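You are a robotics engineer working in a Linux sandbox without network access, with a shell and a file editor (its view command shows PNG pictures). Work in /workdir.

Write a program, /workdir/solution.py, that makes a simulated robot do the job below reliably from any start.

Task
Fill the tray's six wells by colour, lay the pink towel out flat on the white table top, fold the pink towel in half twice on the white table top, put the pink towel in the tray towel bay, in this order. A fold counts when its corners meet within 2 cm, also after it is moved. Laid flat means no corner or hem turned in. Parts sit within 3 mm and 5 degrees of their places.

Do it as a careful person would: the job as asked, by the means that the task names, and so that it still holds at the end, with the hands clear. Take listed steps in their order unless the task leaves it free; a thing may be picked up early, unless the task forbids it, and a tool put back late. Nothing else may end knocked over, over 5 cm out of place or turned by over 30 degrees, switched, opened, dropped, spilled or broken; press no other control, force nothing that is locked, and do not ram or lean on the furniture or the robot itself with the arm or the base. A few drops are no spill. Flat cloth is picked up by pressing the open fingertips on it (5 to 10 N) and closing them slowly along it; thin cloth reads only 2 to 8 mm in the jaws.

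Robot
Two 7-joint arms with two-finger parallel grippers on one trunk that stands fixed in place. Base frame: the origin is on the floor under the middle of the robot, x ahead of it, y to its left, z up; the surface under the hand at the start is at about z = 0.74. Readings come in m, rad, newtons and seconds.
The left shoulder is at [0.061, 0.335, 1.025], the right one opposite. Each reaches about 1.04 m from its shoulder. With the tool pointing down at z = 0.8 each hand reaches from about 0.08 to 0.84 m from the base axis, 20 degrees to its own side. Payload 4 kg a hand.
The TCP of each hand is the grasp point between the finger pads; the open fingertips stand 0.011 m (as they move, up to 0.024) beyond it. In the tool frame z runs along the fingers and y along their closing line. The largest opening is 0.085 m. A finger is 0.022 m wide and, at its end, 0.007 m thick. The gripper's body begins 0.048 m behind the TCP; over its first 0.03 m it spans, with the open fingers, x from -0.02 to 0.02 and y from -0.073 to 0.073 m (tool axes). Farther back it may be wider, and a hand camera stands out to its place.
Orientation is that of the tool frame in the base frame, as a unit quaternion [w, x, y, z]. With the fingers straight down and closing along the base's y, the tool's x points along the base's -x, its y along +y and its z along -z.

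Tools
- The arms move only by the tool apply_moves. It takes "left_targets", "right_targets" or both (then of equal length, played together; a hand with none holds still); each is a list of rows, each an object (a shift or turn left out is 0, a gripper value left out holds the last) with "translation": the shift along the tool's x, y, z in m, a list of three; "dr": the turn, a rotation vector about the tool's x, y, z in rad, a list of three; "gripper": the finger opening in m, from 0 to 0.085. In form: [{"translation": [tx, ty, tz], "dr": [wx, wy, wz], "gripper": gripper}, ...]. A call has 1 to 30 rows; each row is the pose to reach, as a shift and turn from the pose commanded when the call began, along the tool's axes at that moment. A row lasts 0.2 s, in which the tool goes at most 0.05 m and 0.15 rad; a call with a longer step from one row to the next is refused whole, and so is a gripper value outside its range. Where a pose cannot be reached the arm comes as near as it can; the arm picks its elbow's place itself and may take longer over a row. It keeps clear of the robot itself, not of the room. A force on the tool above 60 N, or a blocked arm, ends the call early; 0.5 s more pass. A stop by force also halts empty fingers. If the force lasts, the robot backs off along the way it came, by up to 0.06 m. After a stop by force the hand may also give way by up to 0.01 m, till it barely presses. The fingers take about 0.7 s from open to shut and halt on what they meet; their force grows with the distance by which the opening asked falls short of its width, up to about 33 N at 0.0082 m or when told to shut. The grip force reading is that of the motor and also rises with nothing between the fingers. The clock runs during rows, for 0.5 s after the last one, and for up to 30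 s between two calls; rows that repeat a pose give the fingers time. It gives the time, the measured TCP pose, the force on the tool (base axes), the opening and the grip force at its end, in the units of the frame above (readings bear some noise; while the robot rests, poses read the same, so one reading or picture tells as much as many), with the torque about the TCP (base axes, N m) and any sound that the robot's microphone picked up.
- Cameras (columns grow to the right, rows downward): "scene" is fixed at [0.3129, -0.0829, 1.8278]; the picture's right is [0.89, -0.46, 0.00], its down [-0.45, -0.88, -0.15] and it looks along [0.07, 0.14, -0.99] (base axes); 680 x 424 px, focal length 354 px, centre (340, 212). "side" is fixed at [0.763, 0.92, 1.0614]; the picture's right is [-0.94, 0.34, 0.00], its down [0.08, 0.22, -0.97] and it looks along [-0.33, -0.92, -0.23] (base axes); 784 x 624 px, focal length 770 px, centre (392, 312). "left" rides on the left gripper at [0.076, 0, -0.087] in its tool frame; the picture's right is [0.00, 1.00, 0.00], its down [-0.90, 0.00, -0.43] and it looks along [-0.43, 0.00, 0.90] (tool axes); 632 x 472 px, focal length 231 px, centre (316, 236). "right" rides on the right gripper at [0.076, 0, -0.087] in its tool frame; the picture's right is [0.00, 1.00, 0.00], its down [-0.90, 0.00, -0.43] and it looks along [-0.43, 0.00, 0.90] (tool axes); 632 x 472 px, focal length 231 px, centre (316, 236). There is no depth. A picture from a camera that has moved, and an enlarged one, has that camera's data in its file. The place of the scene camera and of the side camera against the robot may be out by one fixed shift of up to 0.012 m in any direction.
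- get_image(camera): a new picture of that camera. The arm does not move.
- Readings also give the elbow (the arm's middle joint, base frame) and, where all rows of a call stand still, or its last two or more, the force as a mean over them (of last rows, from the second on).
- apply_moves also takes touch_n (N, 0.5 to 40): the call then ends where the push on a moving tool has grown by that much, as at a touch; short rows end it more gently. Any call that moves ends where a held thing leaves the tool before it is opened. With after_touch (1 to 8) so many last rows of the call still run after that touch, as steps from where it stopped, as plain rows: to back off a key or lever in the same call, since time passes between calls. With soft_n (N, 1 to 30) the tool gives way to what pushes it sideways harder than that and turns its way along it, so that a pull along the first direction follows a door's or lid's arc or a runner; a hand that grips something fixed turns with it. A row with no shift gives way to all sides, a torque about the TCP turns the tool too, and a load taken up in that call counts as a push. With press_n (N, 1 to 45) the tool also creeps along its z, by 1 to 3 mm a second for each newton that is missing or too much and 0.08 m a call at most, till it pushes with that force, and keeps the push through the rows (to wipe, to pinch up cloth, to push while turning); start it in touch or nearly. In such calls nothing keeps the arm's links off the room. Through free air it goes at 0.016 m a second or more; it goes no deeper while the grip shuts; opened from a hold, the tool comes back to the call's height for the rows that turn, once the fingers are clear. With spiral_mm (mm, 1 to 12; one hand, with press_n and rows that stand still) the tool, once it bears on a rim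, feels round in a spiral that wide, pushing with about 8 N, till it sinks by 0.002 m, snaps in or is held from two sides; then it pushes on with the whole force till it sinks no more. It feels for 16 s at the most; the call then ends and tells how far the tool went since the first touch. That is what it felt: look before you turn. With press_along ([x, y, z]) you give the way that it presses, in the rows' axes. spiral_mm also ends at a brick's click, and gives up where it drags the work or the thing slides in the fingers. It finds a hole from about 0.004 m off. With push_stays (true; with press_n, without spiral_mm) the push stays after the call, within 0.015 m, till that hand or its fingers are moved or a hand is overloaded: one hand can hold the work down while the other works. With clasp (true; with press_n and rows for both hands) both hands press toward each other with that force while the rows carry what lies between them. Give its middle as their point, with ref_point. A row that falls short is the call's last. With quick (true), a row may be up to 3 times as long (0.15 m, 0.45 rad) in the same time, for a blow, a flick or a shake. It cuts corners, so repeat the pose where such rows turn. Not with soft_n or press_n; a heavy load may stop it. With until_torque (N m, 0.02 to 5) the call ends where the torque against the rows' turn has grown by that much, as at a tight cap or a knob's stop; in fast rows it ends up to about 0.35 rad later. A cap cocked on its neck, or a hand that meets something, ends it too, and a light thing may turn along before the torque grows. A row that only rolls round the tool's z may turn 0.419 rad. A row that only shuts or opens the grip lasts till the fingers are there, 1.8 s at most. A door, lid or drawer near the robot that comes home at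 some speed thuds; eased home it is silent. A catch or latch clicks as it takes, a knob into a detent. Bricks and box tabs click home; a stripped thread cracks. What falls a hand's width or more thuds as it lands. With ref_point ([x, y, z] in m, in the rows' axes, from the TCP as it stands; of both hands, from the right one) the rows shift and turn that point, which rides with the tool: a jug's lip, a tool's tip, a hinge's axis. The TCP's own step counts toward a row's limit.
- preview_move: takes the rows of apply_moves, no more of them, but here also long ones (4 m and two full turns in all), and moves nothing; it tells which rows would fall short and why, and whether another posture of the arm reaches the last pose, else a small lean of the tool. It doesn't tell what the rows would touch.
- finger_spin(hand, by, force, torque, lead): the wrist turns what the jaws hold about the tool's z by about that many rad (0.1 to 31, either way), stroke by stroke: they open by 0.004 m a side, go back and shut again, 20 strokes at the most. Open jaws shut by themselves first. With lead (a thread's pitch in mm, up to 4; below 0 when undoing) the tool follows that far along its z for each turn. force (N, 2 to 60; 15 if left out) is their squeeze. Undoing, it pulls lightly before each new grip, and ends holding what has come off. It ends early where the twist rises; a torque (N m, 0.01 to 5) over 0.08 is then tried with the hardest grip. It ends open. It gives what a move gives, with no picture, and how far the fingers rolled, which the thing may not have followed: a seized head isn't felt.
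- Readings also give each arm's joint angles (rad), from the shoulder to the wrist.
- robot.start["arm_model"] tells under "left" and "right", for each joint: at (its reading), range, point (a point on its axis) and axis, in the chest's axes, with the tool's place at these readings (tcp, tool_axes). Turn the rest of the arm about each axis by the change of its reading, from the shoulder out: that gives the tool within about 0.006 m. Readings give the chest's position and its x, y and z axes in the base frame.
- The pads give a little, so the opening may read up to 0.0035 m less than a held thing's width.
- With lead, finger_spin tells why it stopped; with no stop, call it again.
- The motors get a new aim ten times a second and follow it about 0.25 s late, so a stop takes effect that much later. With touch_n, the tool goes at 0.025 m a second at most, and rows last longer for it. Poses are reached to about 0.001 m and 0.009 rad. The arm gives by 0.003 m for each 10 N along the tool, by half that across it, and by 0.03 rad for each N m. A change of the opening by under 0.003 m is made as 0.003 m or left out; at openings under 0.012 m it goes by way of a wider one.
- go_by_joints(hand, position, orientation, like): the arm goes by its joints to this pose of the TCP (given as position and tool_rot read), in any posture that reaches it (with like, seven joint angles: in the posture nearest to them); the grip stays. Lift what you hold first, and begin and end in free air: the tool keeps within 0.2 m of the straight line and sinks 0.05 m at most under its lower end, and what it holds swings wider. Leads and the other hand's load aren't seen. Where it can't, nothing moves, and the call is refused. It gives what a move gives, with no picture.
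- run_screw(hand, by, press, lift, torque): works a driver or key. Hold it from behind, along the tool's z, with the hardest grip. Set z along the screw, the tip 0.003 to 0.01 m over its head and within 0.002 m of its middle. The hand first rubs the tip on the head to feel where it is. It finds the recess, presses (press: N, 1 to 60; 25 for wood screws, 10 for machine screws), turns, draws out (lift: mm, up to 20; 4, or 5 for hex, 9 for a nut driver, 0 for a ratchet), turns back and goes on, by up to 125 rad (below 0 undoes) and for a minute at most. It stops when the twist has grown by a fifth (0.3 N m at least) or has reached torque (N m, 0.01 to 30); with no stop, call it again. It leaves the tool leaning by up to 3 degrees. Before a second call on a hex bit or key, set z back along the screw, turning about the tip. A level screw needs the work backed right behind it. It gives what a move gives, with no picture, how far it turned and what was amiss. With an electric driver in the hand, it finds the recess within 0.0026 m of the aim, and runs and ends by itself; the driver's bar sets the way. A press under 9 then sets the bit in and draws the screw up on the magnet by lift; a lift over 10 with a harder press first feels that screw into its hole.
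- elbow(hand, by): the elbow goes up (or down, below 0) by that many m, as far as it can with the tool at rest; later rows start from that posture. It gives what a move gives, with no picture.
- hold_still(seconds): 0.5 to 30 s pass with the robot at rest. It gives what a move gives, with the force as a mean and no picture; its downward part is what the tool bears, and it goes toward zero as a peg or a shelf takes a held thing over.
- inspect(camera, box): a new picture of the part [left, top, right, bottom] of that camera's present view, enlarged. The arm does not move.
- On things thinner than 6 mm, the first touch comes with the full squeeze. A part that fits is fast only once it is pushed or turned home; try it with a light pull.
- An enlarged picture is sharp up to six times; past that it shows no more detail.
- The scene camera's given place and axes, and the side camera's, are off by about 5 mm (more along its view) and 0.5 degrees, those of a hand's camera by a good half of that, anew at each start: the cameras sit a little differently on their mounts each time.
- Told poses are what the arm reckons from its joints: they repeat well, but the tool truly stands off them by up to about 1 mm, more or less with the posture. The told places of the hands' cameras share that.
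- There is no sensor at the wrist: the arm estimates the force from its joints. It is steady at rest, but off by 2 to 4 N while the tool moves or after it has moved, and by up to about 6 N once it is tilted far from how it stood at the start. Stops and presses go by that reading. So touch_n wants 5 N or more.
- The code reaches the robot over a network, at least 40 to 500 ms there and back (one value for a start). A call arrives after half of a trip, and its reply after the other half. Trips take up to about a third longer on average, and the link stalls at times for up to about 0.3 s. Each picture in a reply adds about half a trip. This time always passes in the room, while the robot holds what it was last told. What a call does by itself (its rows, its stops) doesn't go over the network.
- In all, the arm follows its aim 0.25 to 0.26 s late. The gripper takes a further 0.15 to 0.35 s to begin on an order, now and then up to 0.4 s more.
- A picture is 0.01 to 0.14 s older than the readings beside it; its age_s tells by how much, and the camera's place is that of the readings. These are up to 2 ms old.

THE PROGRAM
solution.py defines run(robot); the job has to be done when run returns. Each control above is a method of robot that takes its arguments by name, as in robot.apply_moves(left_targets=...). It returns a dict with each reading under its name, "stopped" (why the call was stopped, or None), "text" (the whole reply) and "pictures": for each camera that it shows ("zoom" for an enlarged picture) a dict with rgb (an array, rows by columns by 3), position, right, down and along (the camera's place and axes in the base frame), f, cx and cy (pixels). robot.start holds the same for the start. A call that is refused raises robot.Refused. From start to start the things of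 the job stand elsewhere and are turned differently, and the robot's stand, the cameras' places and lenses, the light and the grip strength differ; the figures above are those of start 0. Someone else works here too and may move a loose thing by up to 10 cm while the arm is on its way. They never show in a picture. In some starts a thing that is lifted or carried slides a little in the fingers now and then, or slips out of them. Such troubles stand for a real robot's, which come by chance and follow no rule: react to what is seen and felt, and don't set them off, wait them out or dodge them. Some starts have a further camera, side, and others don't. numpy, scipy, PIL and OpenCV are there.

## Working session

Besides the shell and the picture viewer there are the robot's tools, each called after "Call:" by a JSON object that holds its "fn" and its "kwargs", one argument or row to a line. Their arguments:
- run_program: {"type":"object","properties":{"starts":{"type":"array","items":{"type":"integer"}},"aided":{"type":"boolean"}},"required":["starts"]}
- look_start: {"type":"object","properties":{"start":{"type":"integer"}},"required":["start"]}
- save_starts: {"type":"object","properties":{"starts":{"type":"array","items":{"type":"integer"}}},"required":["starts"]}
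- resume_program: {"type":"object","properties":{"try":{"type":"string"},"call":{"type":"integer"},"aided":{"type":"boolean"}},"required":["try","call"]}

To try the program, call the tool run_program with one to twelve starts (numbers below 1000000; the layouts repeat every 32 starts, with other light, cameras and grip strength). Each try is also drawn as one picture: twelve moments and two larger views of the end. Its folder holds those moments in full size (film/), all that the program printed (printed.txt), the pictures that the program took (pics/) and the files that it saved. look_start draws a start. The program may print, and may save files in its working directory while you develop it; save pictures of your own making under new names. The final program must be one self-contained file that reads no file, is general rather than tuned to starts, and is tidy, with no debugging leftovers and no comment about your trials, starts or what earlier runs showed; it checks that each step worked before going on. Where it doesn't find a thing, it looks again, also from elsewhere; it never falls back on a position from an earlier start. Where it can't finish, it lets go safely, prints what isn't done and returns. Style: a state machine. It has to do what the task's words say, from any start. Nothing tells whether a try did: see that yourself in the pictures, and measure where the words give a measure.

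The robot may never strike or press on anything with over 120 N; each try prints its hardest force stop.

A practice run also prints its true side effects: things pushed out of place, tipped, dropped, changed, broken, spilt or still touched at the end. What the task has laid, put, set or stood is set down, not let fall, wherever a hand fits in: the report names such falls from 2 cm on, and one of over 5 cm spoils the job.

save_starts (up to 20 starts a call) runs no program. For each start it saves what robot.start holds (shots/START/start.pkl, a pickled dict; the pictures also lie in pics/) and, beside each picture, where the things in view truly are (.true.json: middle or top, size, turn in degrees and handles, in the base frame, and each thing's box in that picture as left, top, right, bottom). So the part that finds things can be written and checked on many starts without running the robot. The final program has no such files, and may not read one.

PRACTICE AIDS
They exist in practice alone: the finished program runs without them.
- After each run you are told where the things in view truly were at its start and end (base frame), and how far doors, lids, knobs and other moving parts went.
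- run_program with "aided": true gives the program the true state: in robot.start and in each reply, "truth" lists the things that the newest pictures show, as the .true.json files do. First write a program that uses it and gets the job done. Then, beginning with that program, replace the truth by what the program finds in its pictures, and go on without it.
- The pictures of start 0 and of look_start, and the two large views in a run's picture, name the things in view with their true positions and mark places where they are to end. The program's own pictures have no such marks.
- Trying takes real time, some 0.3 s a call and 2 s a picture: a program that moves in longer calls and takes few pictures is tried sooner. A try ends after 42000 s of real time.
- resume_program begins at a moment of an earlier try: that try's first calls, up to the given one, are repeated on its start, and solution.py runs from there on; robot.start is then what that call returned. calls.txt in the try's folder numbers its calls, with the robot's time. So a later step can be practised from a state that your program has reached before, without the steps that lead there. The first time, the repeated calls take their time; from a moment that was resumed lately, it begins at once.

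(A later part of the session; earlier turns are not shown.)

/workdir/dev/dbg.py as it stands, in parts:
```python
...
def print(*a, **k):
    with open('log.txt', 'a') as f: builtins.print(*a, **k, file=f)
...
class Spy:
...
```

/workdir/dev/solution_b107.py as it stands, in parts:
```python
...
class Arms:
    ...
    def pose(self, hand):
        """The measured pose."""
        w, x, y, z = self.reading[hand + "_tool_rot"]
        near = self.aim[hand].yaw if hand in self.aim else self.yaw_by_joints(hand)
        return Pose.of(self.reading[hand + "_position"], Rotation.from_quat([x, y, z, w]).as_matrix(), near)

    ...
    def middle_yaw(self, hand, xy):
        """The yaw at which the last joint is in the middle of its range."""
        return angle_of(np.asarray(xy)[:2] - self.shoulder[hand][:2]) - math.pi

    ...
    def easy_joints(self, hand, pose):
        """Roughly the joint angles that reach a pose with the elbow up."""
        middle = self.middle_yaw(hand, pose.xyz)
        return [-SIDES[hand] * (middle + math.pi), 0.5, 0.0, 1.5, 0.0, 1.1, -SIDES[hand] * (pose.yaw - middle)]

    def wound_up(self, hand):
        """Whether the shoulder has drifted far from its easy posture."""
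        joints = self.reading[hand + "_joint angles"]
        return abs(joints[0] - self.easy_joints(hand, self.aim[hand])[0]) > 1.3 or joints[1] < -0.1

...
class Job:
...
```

```bash
cd /workdir && cat dev/src/40_wells.py
```

```text
# ------------------------------------------------------------------ filling the wells

PAD_DEPTH = 0.012       # from the fingertips to the middle of the hold
APPROACH_GAP = 0.014    # how much wider than a part the jaws are as they come down
RELEASE_GAP = 0.007
SQUEEZES = (0.004, 0.0075)      # by how much the jaws are told to close past a part, first and if that is weak
FIRM_GRIP = 15.0
TILTS = (0.0, -0.15, 0.15, -0.3, 0.3, -0.42)
TRAVEL_HEIGHT = 0.165   # of the TCP over the table; the fingers clear every part
LEAST_FIT = {"green": 0.36, "blue": 0.27}       # of a seated part's outline; a well's own ring fits some of it
UPRIGHT = 0.06          # the largest tilt of a seated part
LEAN_IN_WELL = 0.095    # the tilt at which the top-heavy roller can come to rest in its well


def hold_pose(kind, foot, yaw, tilt):
    """The pose that holds a standing part, tilted about the jaws' closing line."""
    pose = Pose(foot, yaw, tilt * heading(yaw))
    return pose.but(by=UP * kind.grip_at - pose.rot[:, 2] * (tip_length(kind.grip_width) - PAD_DEPTH))


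def risk(clearance):
    return 30 * np.exp(-np.minimum(clearance, 0.03) / 0.002)


class Holds:
    """The reachable poses that hold a part at a place, and what each of them risks."""

    def __init__(self, arms, hand, part, gap, others, clutter, any_spin=True):
        kind = part.kind
        middle = arms.middle_yaw(hand, part.foot)
        first, count = (0.0, 24) if any_spin else (angle_of(part.rot[:, 0]), 2)
        yaws = [nearest_turn(first + 2 * math.pi * k / count, middle) for k in range(count)]
        options = [(tilt, hold_pose(kind, part.foot, yaw, tilt)) for yaw in yaws for tilt in TILTS]
        options = [(tilt, pose) for tilt, pose in options
                   if arms.reaches(hand, pose) and arms.reaches(hand, pose.but(by=UP * 0.06))]
        self.tilts = np.array([tilt for tilt, _ in options])
        self.poses = [pose for _, pose in options]

        def clearances(points):
            points = points[norm((points - part.foot)[:, :2]) < 0.14]
            return np.array([pose.clearance(kind.grip_width + gap, points).min(initial=1.0) for pose in self.poses])
        self.own_cost = (np.abs(self.tilts) + 0.1 * np.array([pose.yaw - middle for pose in self.poses]) ** 2
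                         + 0.1 * risk(clearances(clutter)))
        self.risks = {colour: risk(clearances(points)) for colour, points in others.items()}

    def best(self, present, tilt):
        """The cost and the pose of the best hold at a tilt, among the parts that are present."""
        costs = self.own_cost + sum(self.risks[colour] for colour in present if colour in self.risks)
        costs = np.where(self.tilts == tilt, costs, 1e6)
        return (costs.min(), self.poses[costs.argmin()]) if self.poses else (1e6, None)


class WellFiller:
    """The states that bring the parts to their wells."""

    def __init__(self, arms, eyes):
        self.arms, self.eyes = arms, eyes
        self.hand = "left"
        self.tray = None
        self.loose = {}             # the parts on the table, by colour
        self.seated = {}            # the turn of each part that is in its well
        self.clutter = np.zeros((0, 3))
        self.target = None          # the colour in work
        self.take_at = self.set_at = self.tilt = None
        self.held = None            # the part in the hand, in the tool's frame
        self.insertions = 0         # tried since the part was taken
        self.leaning = None         # the roller, if it was seen to lean in its well

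    # -- looking

    def in_well(self, colour):
        return Part(KINDS[colour], self.tray.seat(colour), self.seated.get(colour, np.eye(3)))

    def lookouts(self):
        """Views of the table from one place after another."""
        for x, y, lean in ((0.42, 0.22, 0.0), (0.66, 0.25, 0.3), (0.50, 0.45, 0.1), (0.52, 0.0, 0.2)):
            yaw = nearest_turn(math.pi, self.arms.middle_yaw(self.hand, (x, y)))
            pose = Pose((x, y, self.eyes.table_z + 0.33), yaw, (lean, 0.0))
            self.travel(self.arms.leant_into_reach(self.hand, pose))
            yield self.eyes.look(self.hand)

    def travel(self, pose, height=TRAVEL_HEIGHT):
        """Goes up, across and down to a pose."""
        arms, hand, level = self.arms, self.hand, self.eyes.table_z + height

        def path():
            ends = [arms.leant_into_reach(hand, p.but(z=level)) if p.xyz[2] < level else p for p in (arms.aim[hand], pose)]
            across = [arms.leant_into_reach(hand, ends[0].towards(ends[1], k / 6)) for k in range(1, 6)]
            far = norm(pose.xyz - arms.aim[hand].xyz) > 0.1
            return {hand: [ends[0].but(), *(across if far else []), ends[1], pose]}
        arms.cross([hand], path)

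    def places_near(self, middle, reach, step=0.004):
        feet = at_height(grid(middle[:2] - reach, middle[:2] + reach, step).reshape(-1, 2), self.eyes.table_z)
        return feet[~self.tray.covers(feet)]

    def locate_tray(self):
        """Finds the tray, and learns from its rings how the hand's camera sits."""
        views = []
        for view in self.lookouts():
            views.append(view)
            tray = find_tray(views, self.eyes.table_z)
            if tray:
                break
        else:
            raise Setback("the tray is not in sight")
        middle = tray.rings().mean(0)
        views = []
        for turn in (-1.6, 0.0, 1.6):
            pose = Pose(at_height(middle, self.eyes.table_z + TRAVEL_HEIGHT), self.arms.middle_yaw(self.hand, middle) + turn)
            self.travel(self.arms.leant_into_reach(self.hand, pose.but(by=-0.025 * pose.rot[:, 0])))
            views.append(self.eyes.close_up(self.eyes.look(self.hand), self.hand, tray.rings(), margin=25))
        mount, tray, misfit = calibrate(views, tray)
        if misfit > 0.0003:
            raise Setback("the views of the rings do not agree")
        self.eyes.mount[self.hand], self.tray = mount, tray
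        note('mount', mount * 1000, misfit, tray.top, 'cam-tcp', (views[-1].told_place - self.arms.pose(self.hand).xyz - self.arms.pose(self.hand).rot @ [.0763, 0, -.087]) * 1000)
        return "survey"

    def follow_tray(self, views):
        """Brings the tray's place up to date; says whether it was seen."""
        for view in views:
            for guess in (self.tray, find_tray([view], self.eyes.table_z, self.tray.wells)):
                if guess:
                    tray, share = guess.followed(view)
                    if share > 0.5:
                        self.tray = tray
                        return True
        return False

    def survey(self):
        """Finds the parts that are not yet in their wells."""
        views = []
        wanted = [colour for colour in KINDS if colour not in self.seated]
        for view in self.lookouts():
            views.append(view)
            if len(views) > 1:
                self.follow_tray(views)
                for seen in views:
                    self.hide_wells(seen)
                feet = self.places_near(np.array([0.6, 0.15]), np.array([0.38, 0.45]))
                found = {colour: find_standing(views, KINDS[colour], feet) for colour in wanted}
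                self.loose = {colour: part for colour, part in found.items() if part}
                if len(self.loose) == len(wanted):
                    break
        note('found', {c: terr(p) for c, p in self.loose.items()})
        self.map_clutter(views)
        return "choose"

    def map_clutter(self, views):
        """Notes where the towel and the wooden things are, to keep the fingers off them."""
        places = grid((0.2, -0.3), (0.98, 0.6), 0.006).reshape(-1, 2)
        for part in self.loose.values():
            places = places[norm(places - part.foot[:2]) > part.kind.radius + 0.006]
        table_z = self.eyes.table_z
        self.clutter = np.vstack([at_height(places[plan_map(views, colour, places, table_z + seen_at) > 0.7], table_z + top)
                                  for colour, seen_at, top in (("wood", 0.024, 0.024), ("pink", 0.015, 0.04))])

    # -- planning

    def holds(self, colour):
        """The holds on a part where it stands and in its well."""
        loose = {c: part.surface() for c, part in self.loose.items() if c != colour}
        seats = {c: self.in_well(c).surface() for c in KINDS if c != colour}
        nothing = np.zeros((0, 3))
        part = self.loose[colour]
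        return (Holds(self.arms, self.hand, part, APPROACH_GAP, loose,
                      np.vstack([self.clutter, *(seats[c] for c in self.seated)]), not part.kind.has_head),
                Holds(self.arms, self.hand, self.in_well(colour), RELEASE_GAP, seats,
                      np.vstack([nothing, *loose.values()])))

    @staticmethod
    def best_transfer(holds, loose, seated):
        """The cost of the best way to move a part, the poses that take and set it, and their tilt."""
        ways = [(holds[0].best(loose, tilt), holds[1].best(seated, tilt), tilt) for tilt in TILTS]
        take, put, tilt = min(ways, key=lambda way: way[0][0] + way[1][0])
        return take[0] + put[0], take[1], put[1], tilt

    def choose(self):
        """Picks the part to go on with, from the order that leaves the fingers most room."""
        if len(self.seated) == len(KINDS):
            return "check wells"
        if not self.loose:
            self.target = next(colour for colour in KINDS if colour not in self.seated)
            return "search"
        holds = {colour: self.holds(colour) for colour in self.loose}

        @functools.cache
        def best_order(left):
            if not left:
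                return 0.0, None
            seated = set(KINDS) - left - (set(KINDS) - set(self.loose) - set(self.seated))
            return min((self.best_transfer(holds[c], left, seated)[0] + best_order(left - {c})[0]
                        + 0.01 * len(left) * KINDS[c].height, c) for c in left)
        self.target = best_order(frozenset(self.loose))[1]
        self.plan(holds[self.target])
        return "approach"

    def plan(self, holds):
        cost, self.take_at, self.set_at, self.tilt = self.best_transfer(holds, self.loose, self.seated)
        if cost >= 1e6:
            raise Setback(f"the {self.target} part is out of reach")

    # -- moving a part

    def sight_target(self, reach):
        """Finds the target anew, in an enlarged picture. Returns the whole view and how far it has moved."""
        before = self.loose[self.target]
        whole = self.eyes.look(self.hand)
        self.hide_wells(whole)
        part = find_standing([whole], before.kind, self.places_near(before.foot, reach, 0.003))
        if part is None:
            raise Setback(f"the {self.target} part is no longer where it was")
        view = self.eyes.close_up(whole, self.hand, np.vstack(part.pieces()))
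        sight = at_height(unit((part.foot - view.place)[:2]), 0.0)
        part, share = part.best_fitted(view, shifts(LEVEL, 0.005) + turns([UP], 0.3 * part.kind.has_head),
                                       np.outer([0, -0.007, 0.007], sight))
        if share < 0.3:
            raise Setback(f"the {self.target} part's outline is not clear")
        note('sight', self.target, part.foot, share, terr(part))
        self.loose[self.target] = part
        return whole, norm(part.foot - before.foot)

    def approach(self):
        """Goes over the target and takes a closer look at it and at its neighbours."""
        kind = KINDS[self.target]
        height = max(TRAVEL_HEIGHT, kind.height + 0.07)
        over = self.take_at.but(z=self.eyes.table_z + height, grip=kind.grip_width + APPROACH_GAP)
        self.travel(self.arms.leant_into_reach(self.hand, over))
        whole, moved = self.sight_target(0.13)
        for colour, part in self.loose.items():
            if colour != self.target and norm(part.foot - self.loose[self.target].foot) < 0.16:
                self.loose[colour] = find_standing([whole], part.kind, self.places_near(part.foot, 0.12)) or part
        self.plan(self.holds(self.target))
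        return "approach" if moved > 0.03 else "grasp"

    def grasp(self):
        """Comes down round the target, closes on it and notes how it sits in the hand."""
        arms, hand, kind = self.arms, self.hand, KINDS[self.target]
        above = UP * (kind.height - kind.grip_at + PAD_DEPTH + 0.018)
        self.travel(self.take_at.but(by=above), max(TRAVEL_HEIGHT, kind.height + 0.07))
        if self.sight_target(0.03)[1] > 0.008:
            return "approach"
        part = self.loose[self.target]
        yaw = nearest_turn(angle_of(part.rot[:, 0]), self.take_at.yaw, math.pi) if kind.has_head else self.take_at.yaw
        pose = hold_pose(kind, part.foot, yaw, self.tilt)
        arms.go({hand: pose.but(by=above - UP * 0.008)})
        arms.go({hand: pose}, touch_n=7)
        self.close_on(kind.grip_width)
        pose = arms.pose(hand)
        self.held = Part(kind, (part.foot - pose.xyz) @ pose.rot * [1, 0, 1], pose.rot.T @ part.rot)
        self.insertions = 0
        del self.loose[self.target]
        return "carry"

    def close_on(self, width):
        """Closes the jaws on a part of a known width till the grip is firm."""
        for squeeze in SQUEEZES:
            self.arms.grip(self.hand, width - squeeze)
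            note('grip', self.arms.width(self.hand) - width, self.arms.reading[self.hand + "_grasp_force"])
            if self.arms.reading[self.hand + "_grasp_force"] > FIRM_GRIP:
                break
        if not self.has_part() or self.arms.width(self.hand) > width + 0.004:
            raise Setback(f"the jaws missed the {self.target} part")

    def has_part(self):
        return self.arms.width(self.hand) > self.arms.opening[self.hand] + 0.0012

    def carried(self, pose):
        return Part(self.held.kind, pose.xyz + pose.rot @ self.held.foot, pose.rot @ self.held.rot)

    def upright_at(self, foot):
        """The pose that holds the carried part upright with its foot at a place."""
        rot = raising(self.carried(self.set_at).rot[:, 2]) @ self.set_at.rot
        return Pose.of(foot - rot @ self.held.foot, rot, self.set_at.yaw)

    def headroom(self, start, end):
        """The height over the table at which a carried part's foot clears what is on its way."""
        way = np.linspace(start[:2], end[:2], 20)
        parts = [*self.loose.values(), *map(self.in_well, self.seated)]
        tops = [p.at(p.kind.height)[2] - self.eyes.table_z for p in parts if norm(way - p.foot[:2]).min() < 0.12]
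        return max([0.065, *tops]) + 0.02

    def carry(self):
        """Takes the part to a place just beyond its well, from which the camera sees both apart."""
        part, well = self.carried(self.arms.pose(self.hand)), self.tray.well(self.target)
        beyond = well[:2] + (1.7 * part.kind.radius + 0.003) * heading(self.set_at.yaw)
        pose = self.upright_at(at_height(beyond, self.eyes.table_z + self.headroom(part.foot, well)))
        self.travel(self.arms.leant_into_reach(self.hand, pose), pose.xyz[2] - self.eyes.table_z)
        if self.sight_well() > 0.015:
            seats = {c: self.in_well(c).surface() for c in self.seated}
            holds = Holds(self.arms, self.hand, self.in_well(self.target), RELEASE_GAP, seats, np.zeros((0, 3)))
            self.set_at = holds.best(self.seated, self.tilt)[1] or self.set_at
            return "carry"
        return "insert"

    def sight_well(self):
        """Measures the part in the hand and the tray in one picture. Returns how far the well has moved."""
        if not self.has_part():
            raise Setback(f"the {self.target} part has slipped out")
        pose, before = self.arms.pose(self.hand), self.tray.well(self.target)
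        part = self.carried(pose)
        whole = self.eyes.look(self.hand)
        self.hide_parts(whole, part)
        if not self.follow_tray([whole]):
            raise Setback("the tray is no longer where it was")
        view = self.eyes.close_up(whole, self.hand, np.vstack([*part.pieces(), self.tray.ring(self.target, 0.012)]))
        across, closing, pivot = at_height(heading(pose.yaw), 0.0), pose.rot[:, 1], part.rot[:, 2] * part.kind.grip_at
        freedoms = (shifts([across], 0.003) + shifts([closing], 0.0015) + shifts([UP], 0.0005)
                    + turns([closing], 0.06, pivot) + turns([across], 0.04 if part.kind.has_head else 0.005, pivot))
        swings = np.outer([0, -0.07, 0.07] if part.kind.has_head else [0], across)
        fitted, share = part.best_fitted(view, freedoms, np.outer([0, -0.007, 0.007], across), swings)
        note('held', self.target, (fitted.foot - part.foot) * 1000, 'share', share, 'tilt', math.degrees(fitted.tilt), terr(fitted))
        if share > 0.25:
            part = fitted
            self.held = Part(part.kind, (part.foot - pose.xyz) @ pose.rot, pose.rot.T @ part.rot)
        self.hide_parts(view, part)
        tray, share = self.tray.fitted(view, 0.003)
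        if share > 0.4:
            self.tray = tray
        return norm(self.tray.well(self.target) - before)

    def hide_parts(self, view, *more):
        for part in (*map(self.in_well, self.seated), *more):
            view.hide(part.pieces() + part.cap(), 2)

    def hide_wells(self, view):
        view.hide([self.tray.ring(colour, 0.003) for colour in KINDS])
        self.hide_parts(view)

    def insert(self):
        """Lowers the part into its well, feeling for the floor. A touch on the rim tells anew how
        far the foot stands out of the jaws."""
        arms, hand = self.arms, self.hand
        well, seat = self.tray.well(self.target), self.tray.seat(self.target)
        over = self.upright_at(at_height(well, self.carried(arms.aim[hand]).foot[2]))
        arms.go({hand: [arms.leant_into_reach(hand, over), self.upright_at(well + UP * 0.022)]}, speed=0.15, rest=1)
        arms.move({hand: self.upright_at(seat - UP * 0.008)}, touch_n=7)
        if not self.has_part():
            raise Setback(f"the {self.target} part has slipped out")
        pose = arms.pose(hand)
        rise = self.carried(pose).foot[2] - well[2]
        note('rise', rise * 1000, terr(self.carried(pose)))
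        if rise < -0.008:
            return "release"
        self.held.foot += pose.rot.T @ UP * (-0.0005 - rise)
        self.insertions += 1
        if self.insertions == 4:
            raise Setback(f"the {self.target} part does not go into its well")
        return "carry"

    def release(self):
        """Lets go of the part on the floor of its well and withdraws."""
        arms, hand, colour = self.arms, self.hand, self.target
        spin = angle_of(self.carried(arms.pose(hand)).rot[:, 0])
        arms.grip(hand, KINDS[colour].grip_width + RELEASE_GAP)
        self.held = None
        self.seated[colour] = turn_about(UP * spin)
        arms.go({hand: arms.aim[hand].but(by=UP * 0.06)}, speed=0.15)
        return "choose"

    # -- checking

    def well_views(self):
        """Enlarged pictures of the row of wells from three sides."""
        views = []
        for turn in (-1.3, 0.0, 1.3):
            middle = self.tray.rings().mean(0)
            pose = Pose(at_height(middle, self.eyes.table_z + 0.22), self.arms.middle_yaw(self.hand, middle) + turn)
            self.travel(self.arms.leant_into_reach(self.hand, pose.but(by=0.04 * pose.rot[:, 0])))
            points = np.vstack([piece for colour in KINDS for piece in self.in_well(colour).pieces()])
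            views.append(self.eyes.close_up(self.eyes.look(self.hand), self.hand, points))
        return views

    def sits(self, colour, views):
        """Whether the views show a part upright on the floor of its well. Notes it as seated or not."""
        kind, seat = KINDS[colour], self.tray.seat(colour)
        self.seated.pop(colour, None)
        views = [view.without([piece for other in map(self.in_well, self.seated) for piece in other.pieces() + other.cap()
                               if norm(other.foot - view.place) < norm(seat - view.place) + 0.005]) for view in views]
        freedoms = shifts(LEVEL, 0.001) + shifts([UP], 0.003) + turns(LEVEL, 0.03) + turns([UP], 0.3 * kind.has_head)
        spins = np.arange(8) * math.pi / 8 if kind.has_head else [0.0]
        guesses = [Part(kind, foot, turn_about(UP * spin)) for foot in (seat, self.tray.well(colour)) for spin in spins]
        if kind.has_head:
            guesses += [guess.turned(lean, 0.008) for guess in guesses[:8] for lean in at_height(LEAN_IN_WELL * CIRCLE[::6], 0.0)]
        part, share = max((guess.fitted(views, freedoms, 0.004, above=self.tray.top[2] + 0.004) for guess in guesses),
                          key=lambda fit: fit[1])
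        note('sits', colour, share, (part.foot - seat) * 1000, math.degrees(part.tilt))
        in_well = share > LEAST_FIT.get(colour, 0.3) and (np.abs(part.foot - seat) < [0.003, 0.003, 0.006]).all()
        self.leaning = part if in_well and kind.has_head and part.tilt >= UPRIGHT else None
        if in_well and part.tilt < UPRIGHT:
            self.seated[colour] = turn_about(UP * angle_of(part.rot[:, 0]))
        return colour in self.seated

    def sight_tray(self):
        """Brings the tray's place up to date from the first lookout that shows enough of its rings."""
        for view in self.lookouts():
            self.hide_parts(view)
            if self.follow_tray([view]):
                return

    def check(self):
        """Sees that every part sits in its well."""
        self.sight_tray()
        views = self.well_views()
        stash('wells', views=views, tray=self.tray, seated=self.seated)
        for self.target in KINDS:
            if not self.sits(self.target, views):
                raise Setback(f"the {self.target} part does not sit in its well")
```

```bash
cd /workdir && ls runs/107_start141/pics | tail -30; ls runs/107_start141/pics | wc -l; cat dev/build.py; cat dev/dbg.py; cat dev/r1.py; nproc; df -h /workdir | tail -1
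```

```text
967_left.json
967_left.png
968_zoom.json
968_zoom.png
969_right.json
969_right.png
970_zoom.json
970_zoom.png
977_left.json
977_left.png
978_zoom.json
978_zoom.png
979_right.json
979_right.png
980_zoom.json
980_zoom.png
986_left.json
986_left.png
987_zoom.json
987_zoom.png
988_right.json
988_right.png
989_zoom.json
989_zoom.png
992_right.json
992_right.png
993_zoom.json
993_zoom.png
999_right.json
999_right.png
1768
import glob,sys,ast
src=''.join(open(f).read() for f in sorted(glob.glob('/workdir/dev/src/*.py')))
open('/workdir/dev/sol.py','w').write(src)
DEBUG={'note','terr','keep','stash','peek','tell','ident','hook'}
def strip(src):
    lines=src.split('\n'); drop=set()
    for n in ast.walk(ast.parse(src)):
        if isinstance(n,(ast.Expr,ast.Assign)) and isinstance(n.value,ast.Call) and isinstance(n.value.func,ast.Name) and n.value.func.id in DEBUG:
            drop|=set(range(n.lineno-1,n.end_lineno))
    out='\n'.join(l for i,l in enumerate(lines) if i not in drop).replace('hook2(gap)','gap')
    ast.parse(out)
    for n in ast.walk(ast.parse(out)):
        if isinstance(n,ast.Name) and n.id in DEBUG|{'hook2'}: print('LEFT',n.id,n.lineno)
    return out
open('/workdir/dev/final.py','w').write(strip(src))
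if sys.argv[1:]==['final']:
    open('/workdir/solution.py','w').write(strip(src))
elif len(sys.argv)>1:
    open('/workdir/solution.py','w').write(src+''.join('\n\n'+open('/workdir/dev/'+a).read() for a in sys.argv[1:]))
np.set_printoptions(precision=4, suppress=True, linewidth=200)
ROBOT = None
import builtins
def print(*a, **k):
    with open('log.txt', 'a') as f: builtins.print(*a, **k, file=f)
def note(*a):
    print(f"[{JOB.arms.reading['time']:6.1f}]", *[round(float(x), 4) if isinstance(x, (float, np.floating)) else x for x in a])
class Spy:
    def __init__(self, robot):
        self._r = robot; self.start = robot.start; self.Refused = robot.Refused; self.truth = {}; self.n = 0; self.aided = 'truth' in robot.start
        self._see(robot.start)
    def _see(self, r):
        for t in r.get('truth', []) or []: self.truth[t['name']] = t
    def __getattr__(self, name):
        def call(**k):
            r = getattr(self._r, name)(**k); self.n += 1; self._see(r)
            snd = [l for l in r['text'].split('\n') if 'sound' in l.lower() or 'heard' in l.lower()]
            if snd: print('   SOUND', self.n, snd)
            if r.get('stopped') and 'as much as was asked' not in r['stopped']: print('   STOP', self.n, r['stopped'])
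            if 'out of reach' in r['text']: print('   REACH', self.n, [l for l in r['text'].split('\n') if 'out of reach' in l])
            return r
        return call
def terr(part):
    t = [v for k, v in ROBOT.truth.items() if k.startswith(part.kind.colour)]
    if not t: return ''
    t = t[0]
    return 'err ' + str(((part.at(part.kind.height / 2) - t['centre']) * 1000).round(1)) + (' TILT %s' % t['tilt'] if t['tilt'] else '')
import pickle, time
NK = 0
def plain(o):
    if isinstance(o, View): return dict(rgb=np.clip(o.raw, 0, 255).astype(np.uint8), f=o.f, cx=o.centre[0], cy=o.centre[1], position=o.place, right=o.axes[:, 0], down=o.axes[:, 1], along=o.axes[:, 2], white=o.white, hidden=np.packbits(o.hidden > 0))
    if isinstance(o, Tray): return dict(top=o.top, rot=o.rot, wells=o.wells)
    if isinstance(o, list): return [plain(x) for x in o]
    return o
_vinit = View.__init__
def _vi(self, picture, *a, **k):
    _vinit(self, picture, *a, **k); self.raw = picture['rgb']
View.__init__ = _vi
def stash(tag, **things):
    global NK
    NK += 1
    if ROBOT.aided: ROBOT.get_image(camera='scene')
    things = {k: plain(v) for k, v in things.items()}
    things.update(truth=dict(ROBOT.truth), call=ROBOT.n, ids=dict(IDS), mount=JOB.eyes.mount, tray_=plain(JOB.wells.tray), place=JOB.cloth.place, folder={k: v for k, v in vars(JOB.folder).items() if k not in ('cloth', 'arms', 'eyes', 'wells')})
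    pickle.dump(things, open(f'k{NK:02d}_{tag}.pkl', 'wb'))
    t = ROBOT.truth.get('pink towel')
    print('   KEEP', NK, tag, 'call', ROBOT.n, t and t['lies_open'])
def keep(relief, low, high):
    stash('relief', views=relief.views, low=low, high=high)
def peek(tag):
    if 'side' in ROBOT.start['pictures']: ROBOT.get_image(camera='side')
def tell(tag):
    if ROBOT.aided:
        ROBOT.get_image(camera='scene')
        r = JOB.arms.reading
        print('   TELL', tag, ROBOT.n, ' '.join(f'{k} {v[0]*1000:.0f} {v[1]*1000:.0f} {v[2]*1000-740:.0f}' for k, v in TC().items()), '|', *[f"{r[h + '_position'][0]*1000:.0f} {r[h + '_position'][1]*1000:.0f} w{r[h + '_grip_width']*1000:.1f}" for h in HANDS])
USE_TRUTH = False
IDS = {}
def ident(corners):
    if ROBOT.aided:
        c = np.array(ROBOT.truth['pink towel']['own_corners'])
        IDS.update(zip(('Tr', 'Tl', 'Bl', 'Br'), norm(c[None, :, :2] - corners[:, None]).argmin(1).tolist()))
def TC():
    return {k: np.array(ROBOT.truth['pink towel']['own_corners'][i]) for k, i in IDS.items()}
def hook2(gap): return gap
def hook(hand, view, guess, outward, layers, reach, found):
    stash('corner', views=[view], hand=hand, guess=guess, outward=outward, layers=layers, reach=reach, found=found)
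    if not ROBOT.aided: return found
    true = TC()['Bl' if layers >= 3 else 'BT'[layers - 1] + hand[0]]
    print('   HOOK', hand, layers, 'true-guess', (outward @ (true[:2] - guess) * 1000).round(1), 'z', true[2], 'found-true', [(outward @ (f - true[:2]) * 1000).round(1) for f in found])
    if not found or norm(found[0] - true[:2]) > 0.007: print('   VISION MISS')
    return found
def revive(path):
    d = pickle.load(open(path, 'rb'))
    JOB.eyes.mount.update(d['mount']); JOB.wells.tray = Tray(**d['tray_']); JOB.cloth.place = d['place']
    IDS.update(d.get('ids', {}))
    JOB.wells.seated = {c: np.eye(3) for c in KINDS}
    for h in HANDS: JOB.arms.opening[h] = JOB.arms.width(h)
    for k, v in d.get('folder', {}).items(): setattr(JOB.folder, k, v)
    if 'low' in d:
        views = []
        for p in d['views']:
            v = View(p, p['white']); v.hidden = np.unpackbits(p['hidden'])[:v.height * v.width].reshape(v.height, v.width) * np.uint8(255); views.append(v)
        JOB.cloth.latest = Relief(views, d['low'], d['high'], 0.74); JOB.cloth.towel_at = JOB.cloth.latest.middle
def under_look(hand, tag):
    view = JOB.eyes.look(hand); p = JOB.arms.pose(hand)
    stash(tag, views=[view], hand=hand, xyz=p.xyz, rot=p.rot, width=JOB.arms.width(hand)); tell(tag)
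def run(robot):
    global JOB, ROBOT
    ROBOT = Spy(robot)
    JOB = Job(ROBOT)
    JOB.run()
    print('calls', ROBOT.n)
2
/dev/vda        252G   18G   65G  22% /
```

```bash
cd /workdir/dev && cat > e90.py <<'EOF'
def run(robot):
    global JOB, ROBOT
    ROBOT = Spy(robot)
    JOB = Job(ROBOT)
    a = JOB.arms
    p = a.pose('left')
    builtins.print(robot.start['text'])
    builtins.print('pose', p.xyz, p.yaw, p.lean, 'middle', a.middle_yaw('left', p.xyz), 'wound', a.wound_up('left'), 'easy', a.easy_joints('left', p))
    builtins.print('ranges', robot.start['arm_model']['left']['range'])
EOF
python3 build.py dbg.py e90.py
```

```text
(no output)
```

Call:
{"fn": "resume_program", "kwargs": {
  "try": "107_start140",
  "call": 94
}}

```text
start 140: the program ran to its end; ended at 192 s after 0 calls; force stops 0; side effects: facial gel is still touched; picture: runs/108_start140/film.png
truly, at the start (base frame, m): green mask cup middle [0.505, 0.393, 0.763], turned -90.0 degrees; orange scrub pot middle [0.569, 0.311, 0.765], turned -40.0 degrees; blue toner flask middle [0.569, 0.08, 0.783], turned 176.0 degrees; black charcoal tub middle [0.46, -0.049, 0.766], turned 107.0 degrees; red balm stick middle [0.501, 0.251, 0.771], turned 82.0 degrees; purple face roller middle [0.665, 0.413, 0.796], turned -84.0 degrees; pink towel middle [0.728, 0.18, 0.759], its own corners [[0.739, 0.187, 0.743], [0.842, 0.149, 0.748], [0.622, 0.072, 0.743], [0.695, 0.309, 0.743]], 37% lying open; white table top top [0.558, -0.256, 0.74], turned 90.0 degrees; tray towel bay top [0.34, 0.225, 0.745], turned 90.0 degrees; facial tray middle [0.34, 0.269, 0.752], turned -90.0 degrees; roller holder middle [0.598, 0.393, 0.753], turned -90.0 degrees
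truly, at the end (base frame, m): green mask cup middle [0.505, 0.393, 0.763], turned -90.0 degrees; orange scrub pot middle [0.569, 0.311, 0.765], turned -40.0 degrees; blue toner flask middle [0.569, 0.08, 0.783], turned 176.0 degrees; black charcoal tub middle [0.463, -0.041, 0.796], turned 50.0 degrees; red balm stick middle [0.501, 0.251, 0.771], turned 82.0 degrees; purple face roller middle [0.665, 0.413, 0.796], turned -84.0 degrees; pink towel middle [0.728, 0.18, 0.759], its own corners [[0.739, 0.187, 0.743], [0.842, 0.149, 0.748], [0.622, 0.072, 0.743], [0.695, 0.309, 0.743]], 37% lying open; white table top top [0.558, -0.256, 0.74], turned 90.0 degrees; tray towel bay top [0.34, 0.225, 0.745], turned 90.0 degrees; facial tray middle [0.34, 0.269, 0.752], turned -90.0 degrees; folded grey t-shirt middle [0.412, -0.79, 0.769], turned -89.0 degrees; folded grey t-shirt middle [0.429, -0.785, 0.749], turned -91.0 degrees
time: 191.6
left_position: [0.4466, -0.0285, 0.8116]
left_tool_rot: [0.132, 0.868, -0.322, 0.356]
left_force: [2.3, 1.1, -1.4]
left_torque: [-0.32, 0.16, -0.63]
left_grip_width: 0.0325
left_grasp_force: 21.6
left_joint angles: [0.175, 0.948, -0.86, 2.295, 2.506, 0.918, -2.251]
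left_elbow: [0.395, 0.279, 1.274]
right_position: [0.4201, -0.4801, 1.0402]
right_tool_rot: [0.0, 0.982, -0.19, 0.002]
right_force: [-0.6, 0.8, 0.1]
right_torque: [-0.17, -0.05, 0.03]
right_grip_width: 0.0851
right_grasp_force: 0.1
right_joint angles: [-0.553, 0.216, -0.194, 1.637, 0.044, 1.288, -0.03]
right_elbow: [0.1329, -0.3819, 1.436]
left joints allow a turn about the tool's z of: [6.109, -2.094]
chest position: [0.0001, 0.0002, 1.0251]
chest axes: [[1.0, 0.0, 0.0], [0.0, 1.0, 0.0], [0.0, 0.0, 1.0]]
pose [ 0.4466 -0.0285  0.8116] -3.852054377683156 [ 0.5901 -0.5076] middle -3.8914947539169154 wound False easy [0.7499021003271222, 0.5, 0.0, 1.5, 0.0, 1.1, -0.03944037623375918]
ranges [[-3.05433, 3.05433], [-2.19911, 2.19911], [-3.05433, 3.05433], [0.03491, 2.53073], [-3.05433, 3.05433], [-2.04204, 2.04204], [-3.05433, 3.05433]]
```

Call:
{"fn": "resume_program", "kwargs": {
  "try": "107_start140",
  "call": 95
}}

```text
start 140: the program ran to its end; ended at 198 s after 0 calls; force stops 0; side effects: facial gel is still touched; picture: runs/109_start140/film.png
truly, at the start (base frame, m): green mask cup middle [0.505, 0.393, 0.763], turned -90.0 degrees; orange scrub pot middle [0.569, 0.311, 0.765], turned -40.0 degrees; blue toner flask middle [0.569, 0.08, 0.783], turned 176.0 degrees; black charcoal tub middle [0.46, -0.049, 0.766], turned 107.0 degrees; red balm stick middle [0.501, 0.251, 0.771], turned 82.0 degrees; purple face roller middle [0.665, 0.413, 0.796], turned -84.0 degrees; pink towel middle [0.728, 0.18, 0.759], its own corners [[0.739, 0.187, 0.743], [0.842, 0.149, 0.748], [0.622, 0.072, 0.743], [0.695, 0.309, 0.743]], 37% lying open; white table top top [0.558, -0.256, 0.74], turned 90.0 degrees; tray towel bay top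 [0.34, 0.225, 0.745], turned 90.0 degrees; facial tray middle [0.34, 0.269, 0.752], turned -90.0 degrees; roller holder middle [0.598, 0.393, 0.753], turned -90.0 degrees
truly, at the end (base frame, m): green mask cup middle [0.505, 0.393, 0.763], turned -90.0 degrees; orange scrub pot middle [0.569, 0.311, 0.765], turned -40.0 degrees; blue toner flask middle [0.569, 0.08, 0.783], turned 176.0 degrees; black charcoal tub middle [0.465, -0.039, 0.908], turned 102.0 degrees; red balm stick middle [0.501, 0.251, 0.771], turned 82.0 degrees; purple face roller middle [0.665, 0.413, 0.796], turned -84.0 degrees; pink towel middle [0.728, 0.18, 0.759], its own corners [[0.739, 0.187, 0.743], [0.842, 0.149, 0.748], [0.622, 0.072, 0.743], [0.695, 0.309, 0.743]], 37% lying open; white table top top [0.558, -0.256, 0.74], turned 90.0 degrees; tray towel bay top [0.34, 0.225, 0.745], turned 90.0 degrees; facial tray middle [0.34, 0.269, 0.752], turned -90.0 degrees; folded grey t-shirt middle [0.412, -0.79, 0.769], turned -89.0 degrees; folded grey t-shirt middle [0.429, -0.785, 0.749], turned -91.0 degrees
time: 197.4
left_position: [0.456, -0.0258, 0.9283]
left_tool_rot: [0.373, 0.685, 0.615, -0.118]
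left_force: [3.7, 0.7, -0.8]
left_torque: [-0.15, 0.54, -0.65]
left_grip_width: 0.0325
left_grasp_force: 21.6
left_joint angles: [0.161, 1.983, -2.648, 2.145, 2.126, 2.053, -3.06]
left_elbow: [0.444, 0.285, 0.859]
left hand out of reach, approached as far as the arm can: row 21 (row 21: joint 6, 7 at its end (1 is at the shoulder); short by 0.002 m and 0.07 rad)
right_position: [0.42, -0.4802, 1.0402]
right_tool_rot: [0.0, 0.982, -0.19, 0.002]
right_force: [-0.3, -0.1, 0.3]
right_torque: [-0.03, 0.01, 0.13]
right_grip_width: 0.0851
right_grasp_force: 0.1
right_joint angles: [-0.553, 0.216, -0.194, 1.637, 0.044, 1.288, -0.03]
right_elbow: [0.1329, -0.3819, 1.436]
left joints allow a turn about the tool's z of: [6.283, 0.0]
chest position: [0.0001, 0.0002, 1.0251]
chest axes: [[1.0, 0.0, 0.0], [0.0, 1.0, 0.0], [0.0, 0.0, 1.0]]
pose [ 0.456  -0.0258  0.9283] -1.678384733854596 [ 0.3315 -0.7321] middle -3.8755922046877425 wound False easy [0.7339995510979493, 0.5, 0.0, 1.5, 0.0, 1.1, -2.1972074708331464]
ranges [[-3.05433, 3.05433], [-2.19911, 2.19911], [-3.05433, 3.05433], [0.03491, 2.53073], [-3.05433, 3.05433], [-2.04204, 2.04204], [-3.05433, 3.05433]]
```

```bash
cd /workdir && cp dev/solution_b107.py solution.py
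```

```text
(no output)
```

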